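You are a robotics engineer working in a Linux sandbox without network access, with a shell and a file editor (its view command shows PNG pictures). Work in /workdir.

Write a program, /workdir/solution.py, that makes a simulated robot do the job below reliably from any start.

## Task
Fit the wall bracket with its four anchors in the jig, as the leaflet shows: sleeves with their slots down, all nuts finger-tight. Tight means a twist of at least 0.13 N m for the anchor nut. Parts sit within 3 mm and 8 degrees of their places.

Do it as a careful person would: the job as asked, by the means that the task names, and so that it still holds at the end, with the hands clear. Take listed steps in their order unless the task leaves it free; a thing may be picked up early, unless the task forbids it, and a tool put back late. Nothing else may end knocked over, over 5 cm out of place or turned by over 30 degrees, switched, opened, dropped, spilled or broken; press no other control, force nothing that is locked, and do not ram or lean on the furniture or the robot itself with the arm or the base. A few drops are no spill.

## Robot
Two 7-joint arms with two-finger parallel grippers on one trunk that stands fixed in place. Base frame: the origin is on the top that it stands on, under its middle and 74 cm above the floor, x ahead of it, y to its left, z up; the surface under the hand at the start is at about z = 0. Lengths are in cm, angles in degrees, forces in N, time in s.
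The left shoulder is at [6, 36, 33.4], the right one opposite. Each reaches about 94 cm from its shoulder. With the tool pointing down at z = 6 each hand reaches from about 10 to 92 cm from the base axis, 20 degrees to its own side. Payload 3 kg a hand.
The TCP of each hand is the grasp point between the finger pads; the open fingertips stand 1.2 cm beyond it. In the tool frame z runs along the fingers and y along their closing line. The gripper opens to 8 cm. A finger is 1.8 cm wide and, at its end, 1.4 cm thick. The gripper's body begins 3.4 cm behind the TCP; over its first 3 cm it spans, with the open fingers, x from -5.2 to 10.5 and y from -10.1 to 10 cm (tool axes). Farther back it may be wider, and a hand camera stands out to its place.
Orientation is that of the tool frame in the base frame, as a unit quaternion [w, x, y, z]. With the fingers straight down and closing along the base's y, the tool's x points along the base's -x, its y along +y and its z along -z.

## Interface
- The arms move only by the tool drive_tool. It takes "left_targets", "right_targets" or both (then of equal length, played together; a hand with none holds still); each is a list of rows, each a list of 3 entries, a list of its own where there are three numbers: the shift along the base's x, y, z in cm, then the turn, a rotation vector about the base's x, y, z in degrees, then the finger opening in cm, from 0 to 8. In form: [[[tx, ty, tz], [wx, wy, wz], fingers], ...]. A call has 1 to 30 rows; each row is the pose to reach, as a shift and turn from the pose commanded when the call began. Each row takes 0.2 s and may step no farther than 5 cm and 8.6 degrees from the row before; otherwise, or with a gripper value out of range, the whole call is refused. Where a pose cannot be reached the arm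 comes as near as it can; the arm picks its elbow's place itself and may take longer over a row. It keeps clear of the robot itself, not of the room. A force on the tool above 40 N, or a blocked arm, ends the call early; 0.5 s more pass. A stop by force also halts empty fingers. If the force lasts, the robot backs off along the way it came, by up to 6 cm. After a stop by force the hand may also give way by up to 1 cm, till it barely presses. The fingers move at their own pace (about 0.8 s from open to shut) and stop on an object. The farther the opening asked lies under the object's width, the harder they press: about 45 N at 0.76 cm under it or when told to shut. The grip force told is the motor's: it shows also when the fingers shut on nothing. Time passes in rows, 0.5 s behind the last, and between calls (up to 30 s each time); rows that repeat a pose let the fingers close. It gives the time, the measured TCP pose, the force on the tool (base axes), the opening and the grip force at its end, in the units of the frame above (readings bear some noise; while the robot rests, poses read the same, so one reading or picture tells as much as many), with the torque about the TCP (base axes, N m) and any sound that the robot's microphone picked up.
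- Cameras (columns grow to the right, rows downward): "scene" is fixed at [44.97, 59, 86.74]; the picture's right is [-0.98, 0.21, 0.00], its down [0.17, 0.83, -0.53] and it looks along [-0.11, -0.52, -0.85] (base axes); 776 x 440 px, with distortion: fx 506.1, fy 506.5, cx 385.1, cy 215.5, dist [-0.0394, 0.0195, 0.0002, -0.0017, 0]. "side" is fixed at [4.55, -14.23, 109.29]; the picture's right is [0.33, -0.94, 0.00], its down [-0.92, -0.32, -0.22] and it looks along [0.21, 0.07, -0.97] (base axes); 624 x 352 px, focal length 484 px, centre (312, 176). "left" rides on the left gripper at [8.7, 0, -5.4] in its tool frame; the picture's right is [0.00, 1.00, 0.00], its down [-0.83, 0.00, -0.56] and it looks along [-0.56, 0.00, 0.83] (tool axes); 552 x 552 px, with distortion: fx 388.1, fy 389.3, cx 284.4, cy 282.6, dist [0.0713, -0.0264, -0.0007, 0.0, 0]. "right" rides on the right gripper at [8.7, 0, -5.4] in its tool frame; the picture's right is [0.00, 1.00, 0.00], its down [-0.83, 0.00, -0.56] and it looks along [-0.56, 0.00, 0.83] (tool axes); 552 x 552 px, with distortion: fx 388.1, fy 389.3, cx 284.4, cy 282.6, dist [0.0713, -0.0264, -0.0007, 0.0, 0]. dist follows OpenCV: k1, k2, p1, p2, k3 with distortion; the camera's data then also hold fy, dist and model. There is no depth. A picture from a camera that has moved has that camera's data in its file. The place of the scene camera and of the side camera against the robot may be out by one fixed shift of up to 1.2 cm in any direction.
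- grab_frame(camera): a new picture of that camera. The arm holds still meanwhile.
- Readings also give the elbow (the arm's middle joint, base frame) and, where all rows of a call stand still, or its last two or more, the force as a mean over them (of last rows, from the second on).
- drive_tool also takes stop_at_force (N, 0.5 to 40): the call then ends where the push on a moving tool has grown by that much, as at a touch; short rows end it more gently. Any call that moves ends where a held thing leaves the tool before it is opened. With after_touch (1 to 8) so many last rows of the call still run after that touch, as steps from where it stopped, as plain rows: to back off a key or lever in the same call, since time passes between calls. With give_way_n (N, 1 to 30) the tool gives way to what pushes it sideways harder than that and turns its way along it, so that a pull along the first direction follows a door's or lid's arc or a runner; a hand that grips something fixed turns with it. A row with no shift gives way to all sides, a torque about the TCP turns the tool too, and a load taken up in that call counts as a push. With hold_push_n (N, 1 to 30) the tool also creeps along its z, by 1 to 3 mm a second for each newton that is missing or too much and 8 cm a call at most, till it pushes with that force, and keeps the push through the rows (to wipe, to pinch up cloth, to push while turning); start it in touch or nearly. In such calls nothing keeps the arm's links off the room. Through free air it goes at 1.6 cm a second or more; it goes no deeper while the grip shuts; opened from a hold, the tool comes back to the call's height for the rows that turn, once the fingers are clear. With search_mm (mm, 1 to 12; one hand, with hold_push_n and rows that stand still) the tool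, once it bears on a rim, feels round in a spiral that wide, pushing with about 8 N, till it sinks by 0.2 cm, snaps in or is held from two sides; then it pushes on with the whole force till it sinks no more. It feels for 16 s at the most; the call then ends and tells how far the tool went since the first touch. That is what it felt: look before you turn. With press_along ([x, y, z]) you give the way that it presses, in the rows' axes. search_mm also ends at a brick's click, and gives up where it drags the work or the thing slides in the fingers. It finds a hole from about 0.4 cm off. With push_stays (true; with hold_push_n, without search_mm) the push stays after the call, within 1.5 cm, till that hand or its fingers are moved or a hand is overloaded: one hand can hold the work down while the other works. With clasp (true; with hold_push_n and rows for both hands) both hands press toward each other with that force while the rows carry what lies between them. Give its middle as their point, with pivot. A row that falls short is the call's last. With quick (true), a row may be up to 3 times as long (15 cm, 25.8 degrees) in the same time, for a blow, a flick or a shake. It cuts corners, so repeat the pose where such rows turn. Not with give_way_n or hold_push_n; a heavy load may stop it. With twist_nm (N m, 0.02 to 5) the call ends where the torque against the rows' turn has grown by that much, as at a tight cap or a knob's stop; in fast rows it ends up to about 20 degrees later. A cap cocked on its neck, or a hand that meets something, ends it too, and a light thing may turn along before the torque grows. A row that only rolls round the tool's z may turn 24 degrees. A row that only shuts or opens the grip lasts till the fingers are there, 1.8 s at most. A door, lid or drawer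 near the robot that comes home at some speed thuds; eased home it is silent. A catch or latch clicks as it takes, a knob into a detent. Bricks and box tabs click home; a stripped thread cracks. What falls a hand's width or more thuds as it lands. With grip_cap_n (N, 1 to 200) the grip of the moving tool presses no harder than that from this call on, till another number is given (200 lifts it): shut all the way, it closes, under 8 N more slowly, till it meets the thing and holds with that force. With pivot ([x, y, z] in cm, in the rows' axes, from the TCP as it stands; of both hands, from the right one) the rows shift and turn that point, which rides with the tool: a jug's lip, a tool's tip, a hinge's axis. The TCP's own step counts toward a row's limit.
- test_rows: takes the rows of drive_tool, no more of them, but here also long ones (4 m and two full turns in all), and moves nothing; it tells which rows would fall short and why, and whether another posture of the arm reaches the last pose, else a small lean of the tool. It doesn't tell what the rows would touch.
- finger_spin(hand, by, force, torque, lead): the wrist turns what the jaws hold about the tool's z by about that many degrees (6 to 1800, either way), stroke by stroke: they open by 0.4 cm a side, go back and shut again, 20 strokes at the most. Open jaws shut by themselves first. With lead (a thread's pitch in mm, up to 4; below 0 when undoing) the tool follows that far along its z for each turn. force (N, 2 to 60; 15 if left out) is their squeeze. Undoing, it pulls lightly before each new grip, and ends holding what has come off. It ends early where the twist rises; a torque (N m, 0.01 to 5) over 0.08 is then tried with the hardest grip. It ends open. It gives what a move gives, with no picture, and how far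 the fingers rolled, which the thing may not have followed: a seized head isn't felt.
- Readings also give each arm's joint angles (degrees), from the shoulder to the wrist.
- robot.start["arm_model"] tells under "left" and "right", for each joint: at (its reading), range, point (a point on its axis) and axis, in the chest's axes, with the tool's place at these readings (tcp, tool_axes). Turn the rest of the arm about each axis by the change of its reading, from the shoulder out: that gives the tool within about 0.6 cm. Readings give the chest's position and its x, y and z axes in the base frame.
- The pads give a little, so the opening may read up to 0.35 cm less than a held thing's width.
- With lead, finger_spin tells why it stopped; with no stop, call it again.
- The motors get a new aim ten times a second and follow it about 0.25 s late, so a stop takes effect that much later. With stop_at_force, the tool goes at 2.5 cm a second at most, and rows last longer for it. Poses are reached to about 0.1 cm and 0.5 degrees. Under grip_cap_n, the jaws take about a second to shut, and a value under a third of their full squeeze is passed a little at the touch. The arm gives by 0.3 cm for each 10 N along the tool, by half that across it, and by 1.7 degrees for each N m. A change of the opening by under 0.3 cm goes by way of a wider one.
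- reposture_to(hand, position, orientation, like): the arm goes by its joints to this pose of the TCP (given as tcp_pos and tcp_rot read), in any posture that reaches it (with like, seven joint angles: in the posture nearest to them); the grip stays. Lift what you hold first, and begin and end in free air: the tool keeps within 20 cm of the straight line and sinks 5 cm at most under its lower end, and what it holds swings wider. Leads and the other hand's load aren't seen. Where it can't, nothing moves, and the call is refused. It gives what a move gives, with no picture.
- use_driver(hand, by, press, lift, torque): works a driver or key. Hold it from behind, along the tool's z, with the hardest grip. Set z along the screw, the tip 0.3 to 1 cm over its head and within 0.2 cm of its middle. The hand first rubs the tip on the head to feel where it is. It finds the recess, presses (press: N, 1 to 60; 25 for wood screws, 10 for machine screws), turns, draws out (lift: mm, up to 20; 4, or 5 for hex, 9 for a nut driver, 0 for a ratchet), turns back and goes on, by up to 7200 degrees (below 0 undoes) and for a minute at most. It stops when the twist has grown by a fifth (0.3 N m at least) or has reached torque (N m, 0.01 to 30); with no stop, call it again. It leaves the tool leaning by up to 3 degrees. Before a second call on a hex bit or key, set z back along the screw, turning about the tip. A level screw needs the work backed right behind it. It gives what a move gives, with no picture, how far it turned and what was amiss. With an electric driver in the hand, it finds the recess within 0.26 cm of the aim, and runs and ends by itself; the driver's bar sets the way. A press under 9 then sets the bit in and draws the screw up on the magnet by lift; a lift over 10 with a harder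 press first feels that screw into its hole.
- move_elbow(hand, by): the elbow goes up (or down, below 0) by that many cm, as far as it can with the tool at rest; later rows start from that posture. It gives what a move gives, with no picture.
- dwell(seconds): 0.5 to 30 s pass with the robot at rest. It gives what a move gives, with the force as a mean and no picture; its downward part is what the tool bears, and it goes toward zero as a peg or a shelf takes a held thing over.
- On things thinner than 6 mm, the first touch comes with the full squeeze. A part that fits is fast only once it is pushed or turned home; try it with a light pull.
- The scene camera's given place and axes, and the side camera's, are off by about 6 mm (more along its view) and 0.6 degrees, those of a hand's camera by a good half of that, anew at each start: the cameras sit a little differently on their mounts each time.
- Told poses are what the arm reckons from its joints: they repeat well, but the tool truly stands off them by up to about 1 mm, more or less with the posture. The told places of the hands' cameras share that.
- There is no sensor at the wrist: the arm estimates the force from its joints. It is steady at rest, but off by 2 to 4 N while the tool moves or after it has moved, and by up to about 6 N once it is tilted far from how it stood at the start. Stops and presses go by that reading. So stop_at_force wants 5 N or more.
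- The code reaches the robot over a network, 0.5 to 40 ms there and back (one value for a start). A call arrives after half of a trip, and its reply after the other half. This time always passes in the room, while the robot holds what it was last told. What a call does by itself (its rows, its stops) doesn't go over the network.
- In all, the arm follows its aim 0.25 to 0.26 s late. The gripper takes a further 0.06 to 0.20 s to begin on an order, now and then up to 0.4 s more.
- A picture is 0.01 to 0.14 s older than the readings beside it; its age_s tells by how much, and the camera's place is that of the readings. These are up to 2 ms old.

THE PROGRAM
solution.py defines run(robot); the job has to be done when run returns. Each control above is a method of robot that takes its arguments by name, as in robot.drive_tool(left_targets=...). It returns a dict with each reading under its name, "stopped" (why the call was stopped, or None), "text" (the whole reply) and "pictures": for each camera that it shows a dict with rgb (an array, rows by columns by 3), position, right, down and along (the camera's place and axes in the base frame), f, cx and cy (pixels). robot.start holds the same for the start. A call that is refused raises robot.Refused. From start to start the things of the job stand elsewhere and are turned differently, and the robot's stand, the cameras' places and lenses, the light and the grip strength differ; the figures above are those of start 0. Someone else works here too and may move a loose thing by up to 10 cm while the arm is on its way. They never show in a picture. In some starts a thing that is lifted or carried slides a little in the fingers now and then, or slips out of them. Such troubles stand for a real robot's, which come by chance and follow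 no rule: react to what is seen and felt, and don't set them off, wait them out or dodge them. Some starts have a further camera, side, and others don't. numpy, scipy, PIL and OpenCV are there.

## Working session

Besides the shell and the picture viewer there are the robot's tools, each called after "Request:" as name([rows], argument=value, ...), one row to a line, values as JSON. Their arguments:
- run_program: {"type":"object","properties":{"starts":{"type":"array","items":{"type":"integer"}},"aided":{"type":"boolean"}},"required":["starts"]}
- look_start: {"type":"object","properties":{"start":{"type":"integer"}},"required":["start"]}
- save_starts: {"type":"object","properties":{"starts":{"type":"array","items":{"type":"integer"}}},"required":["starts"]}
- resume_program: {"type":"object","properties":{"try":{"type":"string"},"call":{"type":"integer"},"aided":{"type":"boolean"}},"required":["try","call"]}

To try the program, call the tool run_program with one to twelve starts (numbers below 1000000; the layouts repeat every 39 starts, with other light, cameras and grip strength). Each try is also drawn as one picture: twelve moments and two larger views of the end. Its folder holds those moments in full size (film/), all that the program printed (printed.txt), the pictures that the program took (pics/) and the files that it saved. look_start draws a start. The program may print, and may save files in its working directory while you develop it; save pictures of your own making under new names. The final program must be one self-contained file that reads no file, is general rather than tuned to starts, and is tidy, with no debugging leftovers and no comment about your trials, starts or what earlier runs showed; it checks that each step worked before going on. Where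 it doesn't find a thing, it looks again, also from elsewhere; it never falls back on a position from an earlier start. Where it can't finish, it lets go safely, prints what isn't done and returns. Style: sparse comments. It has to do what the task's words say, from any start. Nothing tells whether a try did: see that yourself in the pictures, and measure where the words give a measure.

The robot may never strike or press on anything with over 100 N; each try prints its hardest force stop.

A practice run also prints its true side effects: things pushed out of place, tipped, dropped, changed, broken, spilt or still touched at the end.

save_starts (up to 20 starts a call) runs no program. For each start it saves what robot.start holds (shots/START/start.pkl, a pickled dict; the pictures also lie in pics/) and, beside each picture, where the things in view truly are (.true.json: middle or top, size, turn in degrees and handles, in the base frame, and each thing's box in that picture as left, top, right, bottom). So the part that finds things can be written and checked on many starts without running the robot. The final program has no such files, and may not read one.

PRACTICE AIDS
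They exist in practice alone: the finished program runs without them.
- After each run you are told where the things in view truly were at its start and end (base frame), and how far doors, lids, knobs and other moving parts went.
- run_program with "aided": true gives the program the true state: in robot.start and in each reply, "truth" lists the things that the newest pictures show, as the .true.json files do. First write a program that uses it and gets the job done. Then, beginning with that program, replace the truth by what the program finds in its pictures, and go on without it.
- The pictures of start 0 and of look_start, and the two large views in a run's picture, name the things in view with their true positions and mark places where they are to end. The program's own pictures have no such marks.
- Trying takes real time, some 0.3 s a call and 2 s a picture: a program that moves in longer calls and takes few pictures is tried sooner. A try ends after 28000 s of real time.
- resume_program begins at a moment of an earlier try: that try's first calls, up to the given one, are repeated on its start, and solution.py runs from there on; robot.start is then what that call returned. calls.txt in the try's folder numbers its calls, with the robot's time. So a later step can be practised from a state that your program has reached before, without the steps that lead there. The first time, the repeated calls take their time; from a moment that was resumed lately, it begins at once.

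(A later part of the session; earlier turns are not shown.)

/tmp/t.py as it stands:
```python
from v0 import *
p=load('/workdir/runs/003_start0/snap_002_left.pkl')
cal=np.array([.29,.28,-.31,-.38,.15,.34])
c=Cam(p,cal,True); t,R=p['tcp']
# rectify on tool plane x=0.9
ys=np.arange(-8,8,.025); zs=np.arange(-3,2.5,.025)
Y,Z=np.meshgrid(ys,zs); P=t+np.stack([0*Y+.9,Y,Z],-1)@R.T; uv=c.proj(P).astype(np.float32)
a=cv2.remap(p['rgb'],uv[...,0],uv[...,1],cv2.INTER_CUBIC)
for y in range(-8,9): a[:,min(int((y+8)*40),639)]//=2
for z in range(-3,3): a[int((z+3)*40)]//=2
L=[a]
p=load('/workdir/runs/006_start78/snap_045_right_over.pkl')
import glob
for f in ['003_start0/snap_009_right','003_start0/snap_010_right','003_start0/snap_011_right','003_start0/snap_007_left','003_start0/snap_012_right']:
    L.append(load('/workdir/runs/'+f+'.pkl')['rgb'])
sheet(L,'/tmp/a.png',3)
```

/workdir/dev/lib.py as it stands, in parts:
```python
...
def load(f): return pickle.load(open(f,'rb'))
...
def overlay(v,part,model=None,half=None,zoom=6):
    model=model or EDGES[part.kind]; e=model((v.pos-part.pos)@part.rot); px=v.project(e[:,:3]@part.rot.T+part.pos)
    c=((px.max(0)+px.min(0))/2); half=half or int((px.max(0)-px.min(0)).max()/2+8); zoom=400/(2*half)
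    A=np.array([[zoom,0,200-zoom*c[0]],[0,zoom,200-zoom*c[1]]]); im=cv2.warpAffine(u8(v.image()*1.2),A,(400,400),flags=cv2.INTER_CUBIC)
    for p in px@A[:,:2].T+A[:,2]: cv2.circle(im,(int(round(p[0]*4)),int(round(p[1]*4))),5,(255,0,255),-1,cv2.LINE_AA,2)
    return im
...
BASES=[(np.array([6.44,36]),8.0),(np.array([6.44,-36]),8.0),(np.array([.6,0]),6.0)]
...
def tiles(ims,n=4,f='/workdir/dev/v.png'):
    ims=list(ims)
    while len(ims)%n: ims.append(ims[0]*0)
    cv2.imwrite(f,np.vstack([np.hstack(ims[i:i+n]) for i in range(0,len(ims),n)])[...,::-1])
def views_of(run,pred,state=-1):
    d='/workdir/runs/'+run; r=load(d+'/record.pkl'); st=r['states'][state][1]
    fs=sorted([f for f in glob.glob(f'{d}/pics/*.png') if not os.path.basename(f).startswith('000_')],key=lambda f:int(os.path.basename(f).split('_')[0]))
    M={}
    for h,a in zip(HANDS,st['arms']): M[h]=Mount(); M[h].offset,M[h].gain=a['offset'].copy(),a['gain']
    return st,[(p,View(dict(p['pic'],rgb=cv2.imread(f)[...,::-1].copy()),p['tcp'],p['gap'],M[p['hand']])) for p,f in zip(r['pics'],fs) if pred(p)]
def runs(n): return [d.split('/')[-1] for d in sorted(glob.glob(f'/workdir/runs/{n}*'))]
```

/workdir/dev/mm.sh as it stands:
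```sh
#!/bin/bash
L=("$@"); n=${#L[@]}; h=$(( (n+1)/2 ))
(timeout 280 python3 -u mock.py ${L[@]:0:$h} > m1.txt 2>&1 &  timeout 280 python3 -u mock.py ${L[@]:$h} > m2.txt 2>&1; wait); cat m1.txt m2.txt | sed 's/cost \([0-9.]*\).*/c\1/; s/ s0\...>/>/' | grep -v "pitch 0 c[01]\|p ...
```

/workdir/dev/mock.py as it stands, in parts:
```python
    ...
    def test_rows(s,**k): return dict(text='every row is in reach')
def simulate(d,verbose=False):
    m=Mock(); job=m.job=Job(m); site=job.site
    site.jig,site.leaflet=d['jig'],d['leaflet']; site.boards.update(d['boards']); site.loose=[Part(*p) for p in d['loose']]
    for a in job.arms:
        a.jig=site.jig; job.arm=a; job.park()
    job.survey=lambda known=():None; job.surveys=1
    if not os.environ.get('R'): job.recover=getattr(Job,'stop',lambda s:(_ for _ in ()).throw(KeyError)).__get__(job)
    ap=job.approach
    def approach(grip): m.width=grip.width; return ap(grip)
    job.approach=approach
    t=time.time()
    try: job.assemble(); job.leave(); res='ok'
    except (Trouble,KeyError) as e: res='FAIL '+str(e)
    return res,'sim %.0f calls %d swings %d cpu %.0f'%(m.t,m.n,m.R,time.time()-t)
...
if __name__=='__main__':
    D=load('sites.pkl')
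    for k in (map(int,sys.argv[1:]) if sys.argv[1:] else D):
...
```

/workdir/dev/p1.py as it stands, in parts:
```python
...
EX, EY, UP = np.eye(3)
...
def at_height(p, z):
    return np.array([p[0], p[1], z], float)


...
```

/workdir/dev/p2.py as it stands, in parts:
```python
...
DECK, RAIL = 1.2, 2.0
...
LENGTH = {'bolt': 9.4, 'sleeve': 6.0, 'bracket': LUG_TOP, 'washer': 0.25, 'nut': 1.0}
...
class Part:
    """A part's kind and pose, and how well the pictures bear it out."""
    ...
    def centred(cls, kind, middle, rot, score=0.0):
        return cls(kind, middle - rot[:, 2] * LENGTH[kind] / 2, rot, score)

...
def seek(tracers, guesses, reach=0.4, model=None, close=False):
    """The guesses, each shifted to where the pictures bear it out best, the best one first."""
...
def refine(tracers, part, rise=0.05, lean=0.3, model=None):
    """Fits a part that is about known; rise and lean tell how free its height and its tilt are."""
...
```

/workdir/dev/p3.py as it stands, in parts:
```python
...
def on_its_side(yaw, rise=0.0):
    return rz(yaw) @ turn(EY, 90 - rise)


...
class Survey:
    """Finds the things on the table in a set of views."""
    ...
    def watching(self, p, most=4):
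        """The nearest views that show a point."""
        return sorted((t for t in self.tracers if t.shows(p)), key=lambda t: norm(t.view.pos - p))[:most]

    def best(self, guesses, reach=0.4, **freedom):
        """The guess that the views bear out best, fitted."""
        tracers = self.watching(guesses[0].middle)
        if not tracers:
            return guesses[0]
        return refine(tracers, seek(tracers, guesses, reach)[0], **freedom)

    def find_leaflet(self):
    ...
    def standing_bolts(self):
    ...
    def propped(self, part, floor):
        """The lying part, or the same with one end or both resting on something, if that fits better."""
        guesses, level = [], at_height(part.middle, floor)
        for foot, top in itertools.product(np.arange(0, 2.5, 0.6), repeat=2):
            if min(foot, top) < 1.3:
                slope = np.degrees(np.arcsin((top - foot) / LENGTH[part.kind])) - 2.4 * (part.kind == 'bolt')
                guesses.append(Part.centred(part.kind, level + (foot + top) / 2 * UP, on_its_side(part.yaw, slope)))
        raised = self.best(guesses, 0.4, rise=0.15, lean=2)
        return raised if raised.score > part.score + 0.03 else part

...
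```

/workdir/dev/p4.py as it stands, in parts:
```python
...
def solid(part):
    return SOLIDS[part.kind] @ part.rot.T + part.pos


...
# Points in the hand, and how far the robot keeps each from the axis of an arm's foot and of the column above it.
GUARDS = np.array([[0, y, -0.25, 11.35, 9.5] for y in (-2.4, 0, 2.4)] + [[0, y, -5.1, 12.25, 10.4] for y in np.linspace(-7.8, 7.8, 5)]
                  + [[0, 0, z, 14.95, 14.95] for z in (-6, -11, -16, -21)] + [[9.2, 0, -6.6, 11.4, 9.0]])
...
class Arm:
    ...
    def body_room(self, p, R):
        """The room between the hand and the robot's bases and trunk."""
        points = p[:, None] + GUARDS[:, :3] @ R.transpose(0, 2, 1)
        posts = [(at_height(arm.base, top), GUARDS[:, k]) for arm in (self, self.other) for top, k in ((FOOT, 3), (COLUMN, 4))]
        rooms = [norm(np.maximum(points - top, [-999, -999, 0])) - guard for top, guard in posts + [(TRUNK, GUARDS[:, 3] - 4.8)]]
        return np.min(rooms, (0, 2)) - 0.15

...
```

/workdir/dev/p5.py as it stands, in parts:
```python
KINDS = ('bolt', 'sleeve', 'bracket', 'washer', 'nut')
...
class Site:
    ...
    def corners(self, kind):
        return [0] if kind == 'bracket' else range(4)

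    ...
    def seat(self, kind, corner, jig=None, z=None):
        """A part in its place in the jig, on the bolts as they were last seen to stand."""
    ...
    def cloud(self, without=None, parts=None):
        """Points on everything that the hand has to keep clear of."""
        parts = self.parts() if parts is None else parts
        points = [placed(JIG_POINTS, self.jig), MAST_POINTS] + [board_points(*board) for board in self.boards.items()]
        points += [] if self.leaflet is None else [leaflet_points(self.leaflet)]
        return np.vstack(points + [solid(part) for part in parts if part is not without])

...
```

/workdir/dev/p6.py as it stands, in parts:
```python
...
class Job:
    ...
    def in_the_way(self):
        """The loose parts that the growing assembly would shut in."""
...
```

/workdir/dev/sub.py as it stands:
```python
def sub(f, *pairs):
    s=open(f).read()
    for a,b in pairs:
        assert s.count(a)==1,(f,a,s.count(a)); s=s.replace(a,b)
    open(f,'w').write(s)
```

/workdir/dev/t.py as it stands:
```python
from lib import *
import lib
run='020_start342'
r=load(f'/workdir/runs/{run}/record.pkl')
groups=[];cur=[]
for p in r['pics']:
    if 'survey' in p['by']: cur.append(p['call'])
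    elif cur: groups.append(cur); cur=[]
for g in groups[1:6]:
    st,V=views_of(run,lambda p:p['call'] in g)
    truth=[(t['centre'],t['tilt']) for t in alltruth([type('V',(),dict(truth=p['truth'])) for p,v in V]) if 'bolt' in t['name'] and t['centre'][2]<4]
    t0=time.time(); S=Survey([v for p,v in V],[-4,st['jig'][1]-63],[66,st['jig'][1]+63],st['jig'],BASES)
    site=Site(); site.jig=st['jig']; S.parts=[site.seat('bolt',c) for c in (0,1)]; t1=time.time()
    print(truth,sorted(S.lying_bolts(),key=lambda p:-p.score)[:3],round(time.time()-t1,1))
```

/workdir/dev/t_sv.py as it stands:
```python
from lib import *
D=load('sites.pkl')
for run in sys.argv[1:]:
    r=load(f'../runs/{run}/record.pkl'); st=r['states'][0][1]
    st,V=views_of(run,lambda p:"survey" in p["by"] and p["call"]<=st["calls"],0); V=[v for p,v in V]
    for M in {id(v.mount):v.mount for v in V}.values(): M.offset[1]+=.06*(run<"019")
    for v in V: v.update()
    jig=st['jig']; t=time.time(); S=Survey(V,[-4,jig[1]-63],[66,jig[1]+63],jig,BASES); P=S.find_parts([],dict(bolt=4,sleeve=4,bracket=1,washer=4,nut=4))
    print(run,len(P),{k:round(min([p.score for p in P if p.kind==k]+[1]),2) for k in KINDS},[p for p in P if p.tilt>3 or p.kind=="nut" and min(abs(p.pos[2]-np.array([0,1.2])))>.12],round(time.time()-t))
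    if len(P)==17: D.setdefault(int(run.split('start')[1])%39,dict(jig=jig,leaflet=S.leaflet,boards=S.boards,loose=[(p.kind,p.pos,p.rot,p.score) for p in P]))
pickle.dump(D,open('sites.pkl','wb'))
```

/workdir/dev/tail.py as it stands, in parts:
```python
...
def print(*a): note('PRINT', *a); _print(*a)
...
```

View /workdir/dev/v.png

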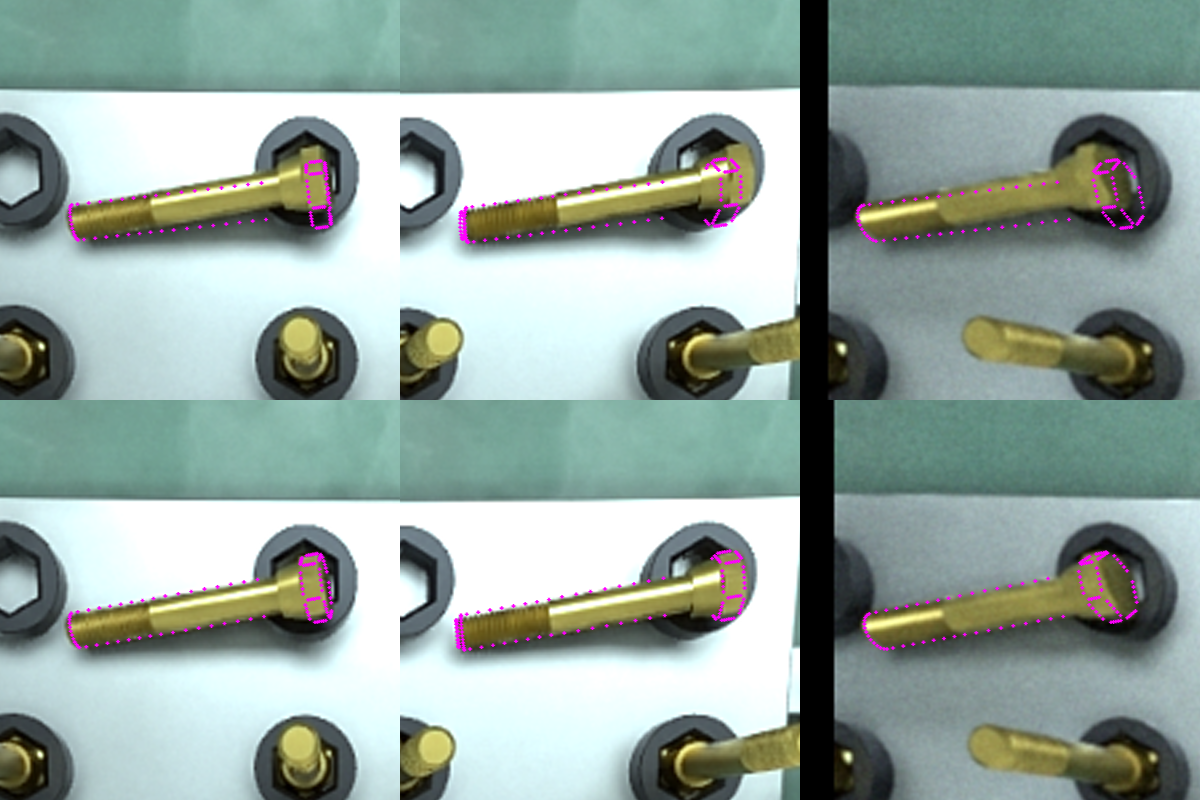

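```bash
cd /workdir/dev; python3 - <<'EOF'
from sub import sub
sub('p3.py',
("""    def best(self, guesses, reach=0.4, **freedom):
""","""    def best(self, guesses, reach=0.4, tries=1, **freedom):
"""),
("""        return refine(tracers, seek(tracers, guesses, reach)[0], **freedom)
""","""        return max((refine(tracers, guess, **freedom) for guess in seek(tracers, guesses, reach)[:tries]), key=lambda part: part.score)
"""),
("""        for foot, top in itertools.product(np.arange(0, 2.5, 0.6), repeat=2):
            if min(foot, top) < 1.3:
                slope = np.degrees(np.arcsin((top - foot) / LENGTH[part.kind])) - 2.4 * (part.kind == 'bolt')
                guesses.append(Part.centred(part.kind, level + (foot + top) / 2 * UP, on_its_side(part.yaw, slope)))
        raised = self.best(guesses, 0.4, rise=0.15, lean=2)
""","""        for foot, top, angle in itertools.product((0, 0.6, 1.2, 2.1), (0, 0.6, 1.2, 2.1), (-2.5, 0, 2.5)):
            slope = np.degrees(np.arcsin((top - foot) / LENGTH[part.kind])) - 2.4 * (part.kind == 'bolt')
            guesses.append(Part.centred(part.kind, level + (foot + top) / 2 * UP, on_its_side(part.yaw + angle, slope)))
        raised = self.best(guesses, 0.4, 6, rise=0.15, lean=2)
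"""))
EOF
python3 t.py
```

```text
[([29.9, -10.6, 2.5], 100)] [<bolt [ 29.86 -10.48   2.39] y-82 t99 s0.50>] 3.0
[([30.4, -10.5, 2.5], 99)] [<bolt [ 30.44 -10.45   2.26] y-68 t97 s0.58>] 1.5
[([30.5, -10.4, 2.5], 100)] [<bolt [ 30.58 -10.3    2.48] y-66 t99 s0.56>] 1.4
[([23.3, 2.6, 0.8], 92), ([30.0, -10.6, 2.6], 100)] [<bolt [ 30.13 -10.47   2.49] y-52 t98 s0.58>, <bolt [23.35  2.73  0.63] y-171 t91 s0.49>] 2.4
[([29.0, -11.4, 2.0], 92)] [<bolt [ 29.08 -11.38   1.85] y-44 t92 s0.55>] 1.9
```

```bash
cd /workdir/dev; python3 - <<'EOF'
from sub import sub
sub('mock.py',
("def simulate(d,verbose=False):","def simulate(d,verbose=False,setup=None):"),
("    ap=job.approach\n","    if setup: setup(job)\n    ap=job.approach\n"))
EOF
cat > t_undo.py <<'EOF'
from mock import *
D=load('sites.pkl'); rng=np.random.default_rng(int(sys.argv[1]))
def setup(job):
    site=job.site; kind=rng.choice(['bolt','sleeve','sleeve','washer']); n=rng.integers(2,4)
    site.loose=[p for p in site.loose]
    for p in job.in_the_way():
        site.loose.remove(p); site.loose.append(Part(p.kind,[44+rng.uniform(-2,2),site.jig[1]+rng.choice([-1,1])*rng.uniform(32,44),0]))
    for k in KINDS[:KINDS.index(kind)+1]:
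        for c in site.corners(k):
            if k!=kind or c<n:
                site.fitted[k,c]=site.seat(k,c); site.loose.remove(next(p for p in site.loose if p.kind==k))
    site.loose.remove(next(p for p in site.loose if p.kind==kind))
    tree=cKDTree(site.cloud())
    while True:
        xy=site.jig[:3]+rng.uniform(-1,1,3)*[5,7,0]
        part=Part('washer',at_height(xy,DECK)) if kind=='washer' else Part.centred(kind,at_height(xy,2.0),on_its_side(rng.uniform(0,360),-2.4*(kind=='bolt')))
        pts=solid(part); c=site.cloud(); c=c[c[:,2]>1.5]
        if cKDTree(c[:,:2][c[:,2]<5]).query(pts[:,:2])[0].min()>0.25: break
    site.loose=[Part(p.kind,p.pos,p.rot) for p in site.loose]+[part]; print('-- dropped',part,'fitted',len(site.fitted))
for k in rng.choice(list(D),4,replace=False):
    print('=====',k); print(k,*simulate(D[k],setup=setup))
EOF
(R=1 timeout 500 python3 -u t_undo.py 1 > m1.txt 2>&1 & R=1 timeout 500 python3 -u t_undo.py 2 > m2.txt 2>&1; wait); cat m1.txt m2.txt | sed 's/cost \([0-9.]*\).*/c\1/; s/ s0\...>/>/; s/  */ /g' | awk '/=====/{n=0} n++<12 || /ok|FAIL|Error|Trying/' | grep -v "^set aside" | cut -c1-120 | uniq -c
```

```text
      1 ===== 24
      1 -- dropped <washer [34.53 18.59 1.32] y0 t0> fitted 11
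      1 pick right <washer [35.19 23.25 9.36] y0 t0> yaw 64 pitch 0 c3.7
      1 pick right <washer [35.2 12.85 9.36] y0 t0> yaw 88 pitch 0 c3.14
      1 pick right <bracket [31.99 18.05 11.13] y0 t0> yaw -180 pitch 0 c0.16
      1 pick right <sleeve [35.19 23.25 5.83] y0 t0> yaw -180 pitch 0 c0.98
      1 pick right <bolt [35.19 23.25 5.93] y30 t0> yaw 60 pitch 0 c0.05
     20 Trying again: no hand can get at a nut
      1 24 FAIL no hand can get at a nut sim 693 calls 471 swings 51 cpu 34
      1 ===== 8
      1 -- dropped <sleeve [30.04 17.34 2. ] y145 t90> fitted 6
      1 pick right <sleeve [35.21 23.19 5.84] y-0 t0> yaw 60 pitch 0 c1.5
      1 pick right <bolt [35.21 23.19 5.94] y30 t0> yaw 60 pitch 0 c0.13
      1 pick right <bolt [28.81 23.2 5.94] y30 t0> yaw 72 pitch 0 c0.13
      1 pick right <sleeve [30.04 17.34 2. ] y145 t90> yaw -215 pitch 25 c6.84
      1 pick right <bolt [46.01 11.99 4.7 ] y18 t0> yaw 12 pitch 0 c0.07
      1 pick right <bolt [ 36.01 -12.01 4.7 ] y60 t0> yaw -60 pitch 0 c0.14
      1 8 ok sim 813 calls 527 swings 63 cpu 15
      1 ===== 17
      1 -- dropped <washer [29.84 7.85 1.32] y0 t0> fitted 12
      1 pick right <washer [35.25 13.25 9.35] y-0 t0> yaw 56 pitch 0 c3.67
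      1 pick right <washer [35.22 2.85 9.35] y-0 t0> yaw -8 pitch 0 c3.16
      1 pick right <washer [28.85 13.27 9.35] y-0 t0> yaw -8 pitch 0 c3.18
      1 pick right <bracket [32.03 8.06 11.12] y-0 t0> yaw 0 pitch 0 c0.09
      1 pick right <sleeve [35.22 2.85 5.82] y-0 t0> yaw 24 pitch 0 c1.04
      1 17 ok sim 945 calls 623 swings 60 cpu 14
      1 ===== 6
      1 -- dropped <sleeve [27.43 8.36 2. ] y22 t90> fitted 7
      1 pick right <sleeve [35.23 13.16 5.78] y0 t0> yaw 60 pitch 0 c1.47
      1 pick right <bolt [35.23 13.16 5.88] y30 t0> yaw 60 pitch 0 c0.11
      1 pick right <sleeve [35.23 2.76 5.78] y0 t0> yaw -240 pitch 0 c0.97
      1 pick right <bolt [35.23 2.76 5.88] y30 t0> yaw -216 pitch 0 c0.13
      1 pick right <sleeve [28.83 13.16 5.78] y0 t0> yaw -216 pitch 0 c0.99
      1 6 ok sim 821 calls 554 swings 55 cpu 11
      1 ===== 0
      1 -- dropped <bolt [28.44 -2.92 2. ] y152 t92> fitted 2
      1 pick right <bolt [28.44 -2.92 2. ] y152 t92> yaw -208 pitch 42 c3.05
      1 pick right <bolt [20.47 22.4 5.87] y0 t0> yaw -96 pitch 0 c0.13
      1 pick right <bolt [27.94 16.02 4.7 ] y180 t0> yaw -132 pitch 0 c0.06
      1 pick right <sleeve [47.29 22.59 3.01] y-0 t0> yaw -156 pitch 0 c0.2
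      1 pick right <sleeve [47.39 2.98 3.04] y-0 t0> yaw 24 pitch 0 c0.28
      1 pick right <sleeve [20.39 30.8 2.98] y-0 t0> yaw -216 pitch -20 c1.53
      1 pick right <sleeve [32. 40.89 2.99] y-0 t0> yaw -108 pitch 20 c1.29
      1 pick right <bracket [ 43.34 -35.61 2.21] y43 t0> yaw 43 pitch 0 c0.11
      1 pick left <washer [ 28.53 -22.52 2.13] y0 t0> yaw -72 pitch 0 c1.38
      1 0 ok sim 692 calls 451 swings 39 cpu 7
      1 ===== 25
      1 -- dropped <bolt [31.55 12.82 2. ] y-179 t92> fitted 3
      1 pick right <sleeve [21.41 17. 2.98] y-0 t0> yaw 0 pitch 0 c0.59
      1 pick right <bolt [31.55 12.82 2. ] y-179 t92> yaw -179 pitch 50 c1.89
      1 pick left <bolt [ 32.05 -17.02 4.7 ] y150 t0> yaw 0 pitch 0 c0.58
      1 pick left <sleeve [26.05 -5.02 3. ] y-0 t0> yaw 12 pitch 0 c0.07
      1 pick left <sleeve [43.01 10.77 2.95] y-0 t0> yaw -12 pitch 0 c0.16
      1 pick left <sleeve [35.47 51.34 2.98] y-0 t0> yaw -252 pitch 20 c1.18
      1 pick right <sleeve [20.87 39.77 2.95] y-0 t0> yaw -192 pitch -20 c2.2
      1 pick right <bracket [43.32 -7.33 2.25] y2 t0> yaw -178 pitch 0 c0.09
      1 25 ok sim 714 calls 459 swings 47 cpu 8
      1 ===== 14
      1 -- dropped <sleeve [33.2 18.1 2. ] y82 t90> fitted 6
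      1 pick right <sleeve [35.24 23.2 5.83] y-0 t0> yaw 60 pitch 0 c1.5
      1 pick right <bolt [35.24 23.2 5.93] y30 t0> yaw 60 pitch 0 c0.13
      1 pick right <sleeve [33.2 18.1 2. ] y82 t90> yaw 82 pitch 0 c7.22
      1 pick right <bolt [30.02 -9.99 4.7 ] y-30 t0> yaw -24 pitch 0 c0.39
      1 pick right <sleeve [28.02 0.01 3. ] y30 t0> yaw -12 pitch 0 c0.12
      1 pick right <sleeve [21.53 28.62 3.01] y-0 t0> yaw -192 pitch 0 c0.5
      1 pick right <sleeve [ 46.02 -11.99 0.8 ] y-30 t90> yaw -30 pitch 42 c0.96
      1 14 ok sim 744 calls 485 swings 55 cpu 11
      1 ===== 36
      1 -- dropped <bolt [ 27.44 -13.63 2. ] y-172 t92> fitted 3
      1 pick left <bolt [ 27.44 -13.63 2. ] y-172 t92> yaw -172 pitch 50 c0.64
      1 pick left <bolt [37.95 5.92 4.7 ] y-90 t0> yaw -96 pitch 0 c0.22
      1 pick left <sleeve [22.06 -0.06 2.92] y-0 t0> yaw -96 pitch 0 c0.09
      1 pick left <sleeve [42.12 27.24 2.95] y-0 t0> yaw -72 pitch 0 c0.16
      1 pick right <sleeve [ 45.71 -53.49 3. ] y0 t0> yaw -108 pitch 0 c0.62
      1 pick right <sleeve [ 44.22 -47.63 3. ] y0 t0> yaw 36 pitch 20 c1.17
      1 pick right <bracket [ 41.42 -32.43 2.26] y77 t0> yaw 77 pitch 0 c0.38
      1 pick right <washer [ 27.86 -46.23 2.11] y0 t0> yaw -264 pitch -10 c2.74
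      1 pick left <washer [ 26.41 -41.45 2.11] y0 t0> yaw -80 pitch -10 c2.9
      1 36 ok sim 698 calls 449 swings 52 cpu 10
```

```bash
cd /workdir/dev; python3 t_sv.py 018_start216 018_start217 2>&1 | tail -1 | cut -c1-200;  ls ../runs | grep "^018\|^020" | sed 's/.*start//' | awk '{printf "%d:%d ", $1, $1%39}'; echo; python3 -c "
import pickle; print(sorted(pickle.load(open('sites.pkl','rb'))))"
```

```text
FileNotFoundError: [Errno 2] No such file or directory: '../runs/018_start216/record.pkl'
218:23 219:24 220:25 221:26 222:27 223:28 224:29 225:30 226:31 251:17 252:18 256:22 314:2 320:8 326:14 331:19 335:23 337:25 340:28 342:30 346:34 347:35 348:36 350:38 
[0, 1, 2, 3, 4, 5, 6, 7, 8, 9, 10, 11, 12, 13, 14, 15, 16, 17, 18, 19, 20, 23, 24, 25, 26, 27, 28, 29, 30, 31, 32, 33, 36, 37]
```

```bash
cd /workdir/dev; ls ../runs | grep "start\(216\|217\|256\|21\|60\|99\|138\)$"; python3 t_sv.py 020_start346 020_start347 020_start350 018_start256 $(ls ../runs | grep "start216$" | head -1) 2>&1 | cut -c1-200; R=1 G="ok\|FAIL\|Error\|MOCK\|Trying" ./mm.sh $(seq 0 19) | uniq -c
```

```text
016_start216
016_start217
017_start216
018_start256
020_start346 17 {'bolt': np.float64(0.72), 'sleeve': np.float64(0.62), 'bracket': np.float64(0.59), 'washer': np.float64(0.64), 'nut': np.float64(0.69)} [] 13
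020_start347 17 {'bolt': np.float64(0.53), 'sleeve': np.float64(0.65), 'bracket': np.float64(0.6), 'washer': np.float64(0.64), 'nut': np.float64(0.75)} [] 8
020_start350 17 {'bolt': np.float64(0.54), 'sleeve': np.float64(0.65), 'bracket': np.float64(0.59), 'washer': np.float64(0.64), 'nut': np.float64(0.78)} [] 7
018_start256 17 {'bolt': np.float64(0.35), 'sleeve': np.float64(0.63), 'bracket': np.float64(0.6), 'washer': np.float64(0.76), 'nut': np.float64(0.77)} [<nut [ 6.97 19.54  0.36] y35 t0 s0.81>] 8
016_start216 17 {'bolt': np.float64(0.58), 'sleeve': np.float64(0.61), 'bracket': np.float64(0.62), 'washer': np.float64(0.74), 'nut': np.float64(0.74)} [<nut [16.89  0.75  0.37] y9 t0 s0.80>] 7
      1 0 ok sim 731 calls 472 swings 41 cpu 8
      1 1 ok sim 722 calls 478 swings 45 cpu 6
      1 2 ok sim 812 calls 532 swings 59 cpu 9
      1 3 ok sim 845 calls 543 swings 68 cpu 19
      1 4 ok sim 848 calls 548 swings 64 cpu 13
      1 5 ok sim 799 calls 521 swings 64 cpu 13
      1 6 ok sim 759 calls 494 swings 54 cpu 10
      1 7 ok sim 758 calls 499 swings 47 cpu 8
      1 8 ok sim 821 calls 524 swings 68 cpu 26
      1 9 ok sim 789 calls 514 swings 54 cpu 13
      1 10 ok sim 786 calls 515 swings 47 cpu 9
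      1 11 ok sim 811 calls 528 swings 62 cpu 10
      1 12 ok sim 816 calls 532 swings 55 cpu 14
      1 13 ok sim 714 calls 467 swings 43 cpu 7
      1 14 ok sim 829 calls 536 swings 64 cpu 23
      1 15 ok sim 793 calls 515 swings 59 cpu 19
      1 16 ok sim 758 calls 491 swings 52 cpu 13
      1 17 ok sim 726 calls 475 swings 43 cpu 10
      1 18 ok sim 837 calls 547 swings 66 cpu 26
      1 Trying again: a washer cannot be brought to its place as it is held
      1 19 ok sim 901 calls 587 swings 75 cpu 20
```

```bash
cd /workdir/dev; R=1 G="ok\|FAIL\|Error\|MOCK\|Trying" ./mm.sh $(seq 20 38) | uniq -c
```

```text
      1 20 ok sim 765 calls 499 swings 49 cpu 10
      1 21 ok sim 784 calls 523 swings 51 cpu 11
      1 22 ok sim 782 calls 500 swings 68 cpu 16
      1 23 ok sim 747 calls 482 swings 51 cpu 6
      1 24 ok sim 788 calls 507 swings 64 cpu 14
      1 25 ok sim 737 calls 484 swings 44 cpu 8
      1 26 ok sim 845 calls 545 swings 66 cpu 18
      1 27 ok sim 786 calls 512 swings 49 cpu 9
      1 28 ok sim 775 calls 503 swings 62 cpu 11
     20 Trying again: no hand can get at a sleeve
      1 29 FAIL no hand can get at a sleeve sim 214 calls 147 swings 24 cpu 15
      1 30 ok sim 781 calls 517 swings 55 cpu 25
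      1 31 ok sim 726 calls 478 swings 45 cpu 11
      1 32 ok sim 772 calls 499 swings 52 cpu 8
      1 33 ok sim 821 calls 529 swings 65 cpu 8
      1 34 ok sim 778 calls 509 swings 48 cpu 12
      1 35 ok sim 840 calls 530 swings 74 cpu 13
      1 36 ok sim 895 calls 583 swings 75 cpu 14
      1 37 ok sim 747 calls 478 swings 49 cpu 7
      1 38 ok sim 849 calls 541 swings 71 cpu 23
```

```bash
cd /workdir/dev; python3 mock.py 29 2>&1 | cut -c1-150 | tail -5; grep -a "^pick.*sleeve" ../runs/018_start224/log.txt | cut -c1-150; cat why.py
```

```text
pick right <sleeve [41.96  2.01  3.  ] y-42 t0 s0.00> yaw -24 pitch 0 cost 0.59 [ 46.58   8.63   0.   132.26   0.    39.11  70.58]
pick right <sleeve [41.5  18.04  2.99] y-0 t0 s0.62> yaw 0 pitch 0 cost 0.03 [ 56.7   26.64   0.   104.63   0.    48.73  56.7 ]
pick right <sleeve [30.66 37.66  3.  ] y-0 t0 s0.64> yaw 24 pitch 0 cost 0.49 [71.49 53.05  0.   59.31  0.   67.64 47.49]
Trying again: no hand can get at a sleeve
29 FAIL  sim 196 calls 127 swings 24 cpu 7
pick right <sleeve [31.47 25.36  4.21] y0 t0 s0.71> yaw -204 pitch 0 cost 0.93 [ 67.46  29.55  -0.    99.94   0.    50.51 -88.55]
pick right <sleeve [16.95 35.11  2.99] y-0 t0 s0.57> yaw 0 pitch 56 cost 7.19 [64.79 56.78  5.24 60.23 46.21 90.12 56.93]
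pick left <sleeve [34.   -5.95  2.95] y-0 t0 s0.74> yaw -144 pitch 0 cost 0.22 [ 56.27   6.     0.   136.01  -0.    37.99 -87.73]
pick right <sleeve [41.96  2.19  2.92] y-0 t0 s0.64> yaw -24 pitch 0 cost 0.19 [ 46.73   8.87  -0.   132.     0.    39.13  70.72]
pick right <sleeve [41.45 18.01  2.94] y-0 t0 s0.61> yaw 0 pitch 0 cost 0.03 [ 56.73  26.62  -0.   104.74   0.    48.64  56.72]
pick right <sleeve [33.98 -6.07  2.94] y-0 t0 s0.64> yaw -36 pitch 0 cost 0.07 [ 46.94  -8.1   -0.   153.81   0.01  34.3   82.93]
pick right <sleeve [30.52 37.65  3.  ] y-0 t0 s0.58> yaw 12 pitch 0 cost 0.45 [71.59 52.96 -0.01 59.56  0.   67.48 59.58]
from mock import *
def draw(site,marks=(),sc=7):
    im=np.full((72*sc,130*sc,3),255,np.uint8); c=site.cloud(); c=c[np.argsort(c[:,2])]
    P=lambda p:(int((site.jig[1]+65-p[1])*sc),int((68-p[0])*sc))
    col=cv2.applyColorMap(u8(c[:,2]/14*255)[:,None],cv2.COLORMAP_JET)[:,0]
    for p,k in zip(c,col): cv2.circle(im,P(p),1,tuple(map(int,k[::-1])),-1)
    for b in ((6.44,36),(6.44,-36)): cv2.circle(im,P(b),8*sc,(0,0,0),1)
    for m in marks: cv2.circle(im,P(m),2*sc,(255,0,255),1)
    return im
def why(job,part,corner=None,scenery=None):
    pl=job.planner; cloud=job.site.cloud(part,scenery); print('WHY',part); fl=job.site.floor(part)
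    for style in grip_styles(part,fl):
        start=part.yaw if part.kind in ('bracket','nut') else heading(part.axis)*(part.tilt>20)
        R=np.array([tool(start+y,style.pitch) for y,_ in style.yaws]); p=np.array([grip_point(part,r,style,fl) for r in R])
        room=np.minimum(hand_room(cloud,p,R,style.width+style.slack),hand_room(cloud,p,R,style.width)); line='  %s best room %.2f (%d ok)'%(tuple(style._replace(yaws=style.yaws[0][0])),room.max(),(room>0).sum())
        if room.max()<0: continue
        for arm in job.arms:
            body=arm.body_room(p,R); q,ok=arm.kin.solve(p,R,arm.seeds(p,R),24); lr=arm.link_room(q,cloud); m=room>0
            G=[g for g in pl.grips(part,cloud,style) if g.arm is arm]; W=[g for g in G if pl.way_up(g,cloud)]
            I=[g for g in W if corner is not None and pl.insertion(arm,g.held,corner,part)]; D=[g for g in W[:2] if pl.deposit(arm,g.held,g.p,part)]
            line+=' | %s body %d ik %d link %d rate %d way %d ins %d dep %d'%(arm.hand[0],(m&(body>0)).sum(),(m&(body>0)&ok).sum(),(m&(body>0)&ok&(lr>0)).sum(),len(G),len(W),len(I),len(D))
        print(line)
if __name__=='__main__':
    D=load('sites.pkl'); ims=[]; lib.note=lambda *a:None
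    rec=Job.recover
    for k in map(int,sys.argv[1:]):
        def stop(job):
            kind=[k for k in KINDS if job.site.vacant(k)][0]; P=[p for p in job.site.loose if p.kind==kind]
            for p in P: why(job,p,job.site.vacant(kind)[0])
            ims.append(draw(job.site,[p.middle for p in P])); raise KeyError
        Job.stop=stop; print('=====',k)
        try: simulate(D[k])
        except KeyError: pass
    sheet(ims,'/tmp/w.png',2,1.0,sys.argv[1:])
```

```bash
cd /workdir/dev; python3 - <<'EOF'
from sub import sub
sub('p4.py',("[0, y, -0.25, 11.35, 9.5]","[0, y, -0.25, 11.0, 9.5]"),("return np.min(rooms, (0, 2)) - 0.15","return np.min(rooms, (0, 2)) - 0.1"))
EOF
R=1 G="ok\|FAIL\|Error\|MOCK\|Trying\|pitch [456]" ./mm.sh 29 2 | uniq -c
cat > t2.py <<'EOF'
from lib import *
import lib
out=[]
for run in runs('018')+runs('020'):
    st=load(f'../runs/{run}/record.pkl')['states'][0][1]
    out.append((run[-3:],sorted(round(float(p[3]),2) for p in st['loose'] if p[0]=='bolt')))
print(out)
run='018_start256'
r=load(f'../runs/{run}/record.pkl'); st=r['states'][0][1]
st,V=views_of(run,lambda p:"survey" in p["by"] and p["call"]<=st["calls"],0); V=[v for p,v in V]
jig=st['jig']; S=Survey(V,[-4,jig[1]-63],[66,jig[1]+63],jig,BASES); P=list(S.standing_bolts()); print(P)
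p=sorted(P,key=lambda p:-p.score)[3]
tiles([overlay(t.view,p,stud_edges,half=60) for t in S.watching(p.middle)],4)
EOF
python3 t2.py
```

```text
      1 pick right <sleeve [16.96 35.08  3.04] y-0 t0> yaw 0 pitch 48 c4.66
      1 29 ok sim 814 calls 519 swings 67 cpu 15
      1 pick right <nut [ 17.19 -29.39   0.45] y15 t0> yaw 75 pitch 44 c8.48
      1 set aside nut [ 38.66 -20.32   1.99] pitch 44
      1 2 ok sim 812 calls 532 swings 59 cpu 9
[('218', [0.5, 0.52, 0.53, 0.64]), ('219', [0.54, 0.54, 0.59, 0.59]), ('220', [0.5, 0.5, 0.52, 0.54]), ('221', [0.47, 0.48, 0.62, 0.72]), ('222', [0.6, 0.63, 0.65, 0.66]), ('223', [0.48, 0.49, 0.51, 0.52]), ('224', [0.5, 0.56, 0.57, 0.57]), ('225', [0.66, 0.7, 0.73, 0.73]), ('226', [0.41, 0.46, 0.51, 0.52]), ('251', [0.45, 0.5, 0.55, 0.56]), ('252', [0.44, 0.46, 0.5, 0.5]), ('256', [0.39, 0.48, 0.52, 0.56]), ('314', [0.65, 0.67, 0.71, 0.71]), ('320', [0.41, 0.42, 0.42, 0.46]), ('326', [0.6, 0.61, 0.61, 0.64]), ('331', [0.65, 0.71, 0.75, 0.76]), ('335', [0.47, 0.52, 0.59, 0.66]), ('337', [0.51, 0.53, 0.55, 0.57]), ('340', [0.5, 0.5, 0.54, 0.54]), ('342', [0.64, 0.73, 0.74, 0.75]), ('346', [0.72, 0.72, 0.75, 0.75]), ('347', [0.53, 0.54, 0.63, 0.66]), ('348', [0.69, 0.71, 0.76, 0.77]), ('350', [0.54, 0.55, 0.58, 0.64])]
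[<bolt [20.2 38.4  5.9] y0 t0 s0.35>, <bolt [19.69 33.47  5.82] y0 t0 s0.50>, <bolt [21.3  48.34  5.82] y-0 t0 s0.56>, <bolt [20.72 43.41  5.88] y0 t0 s0.48>]
```

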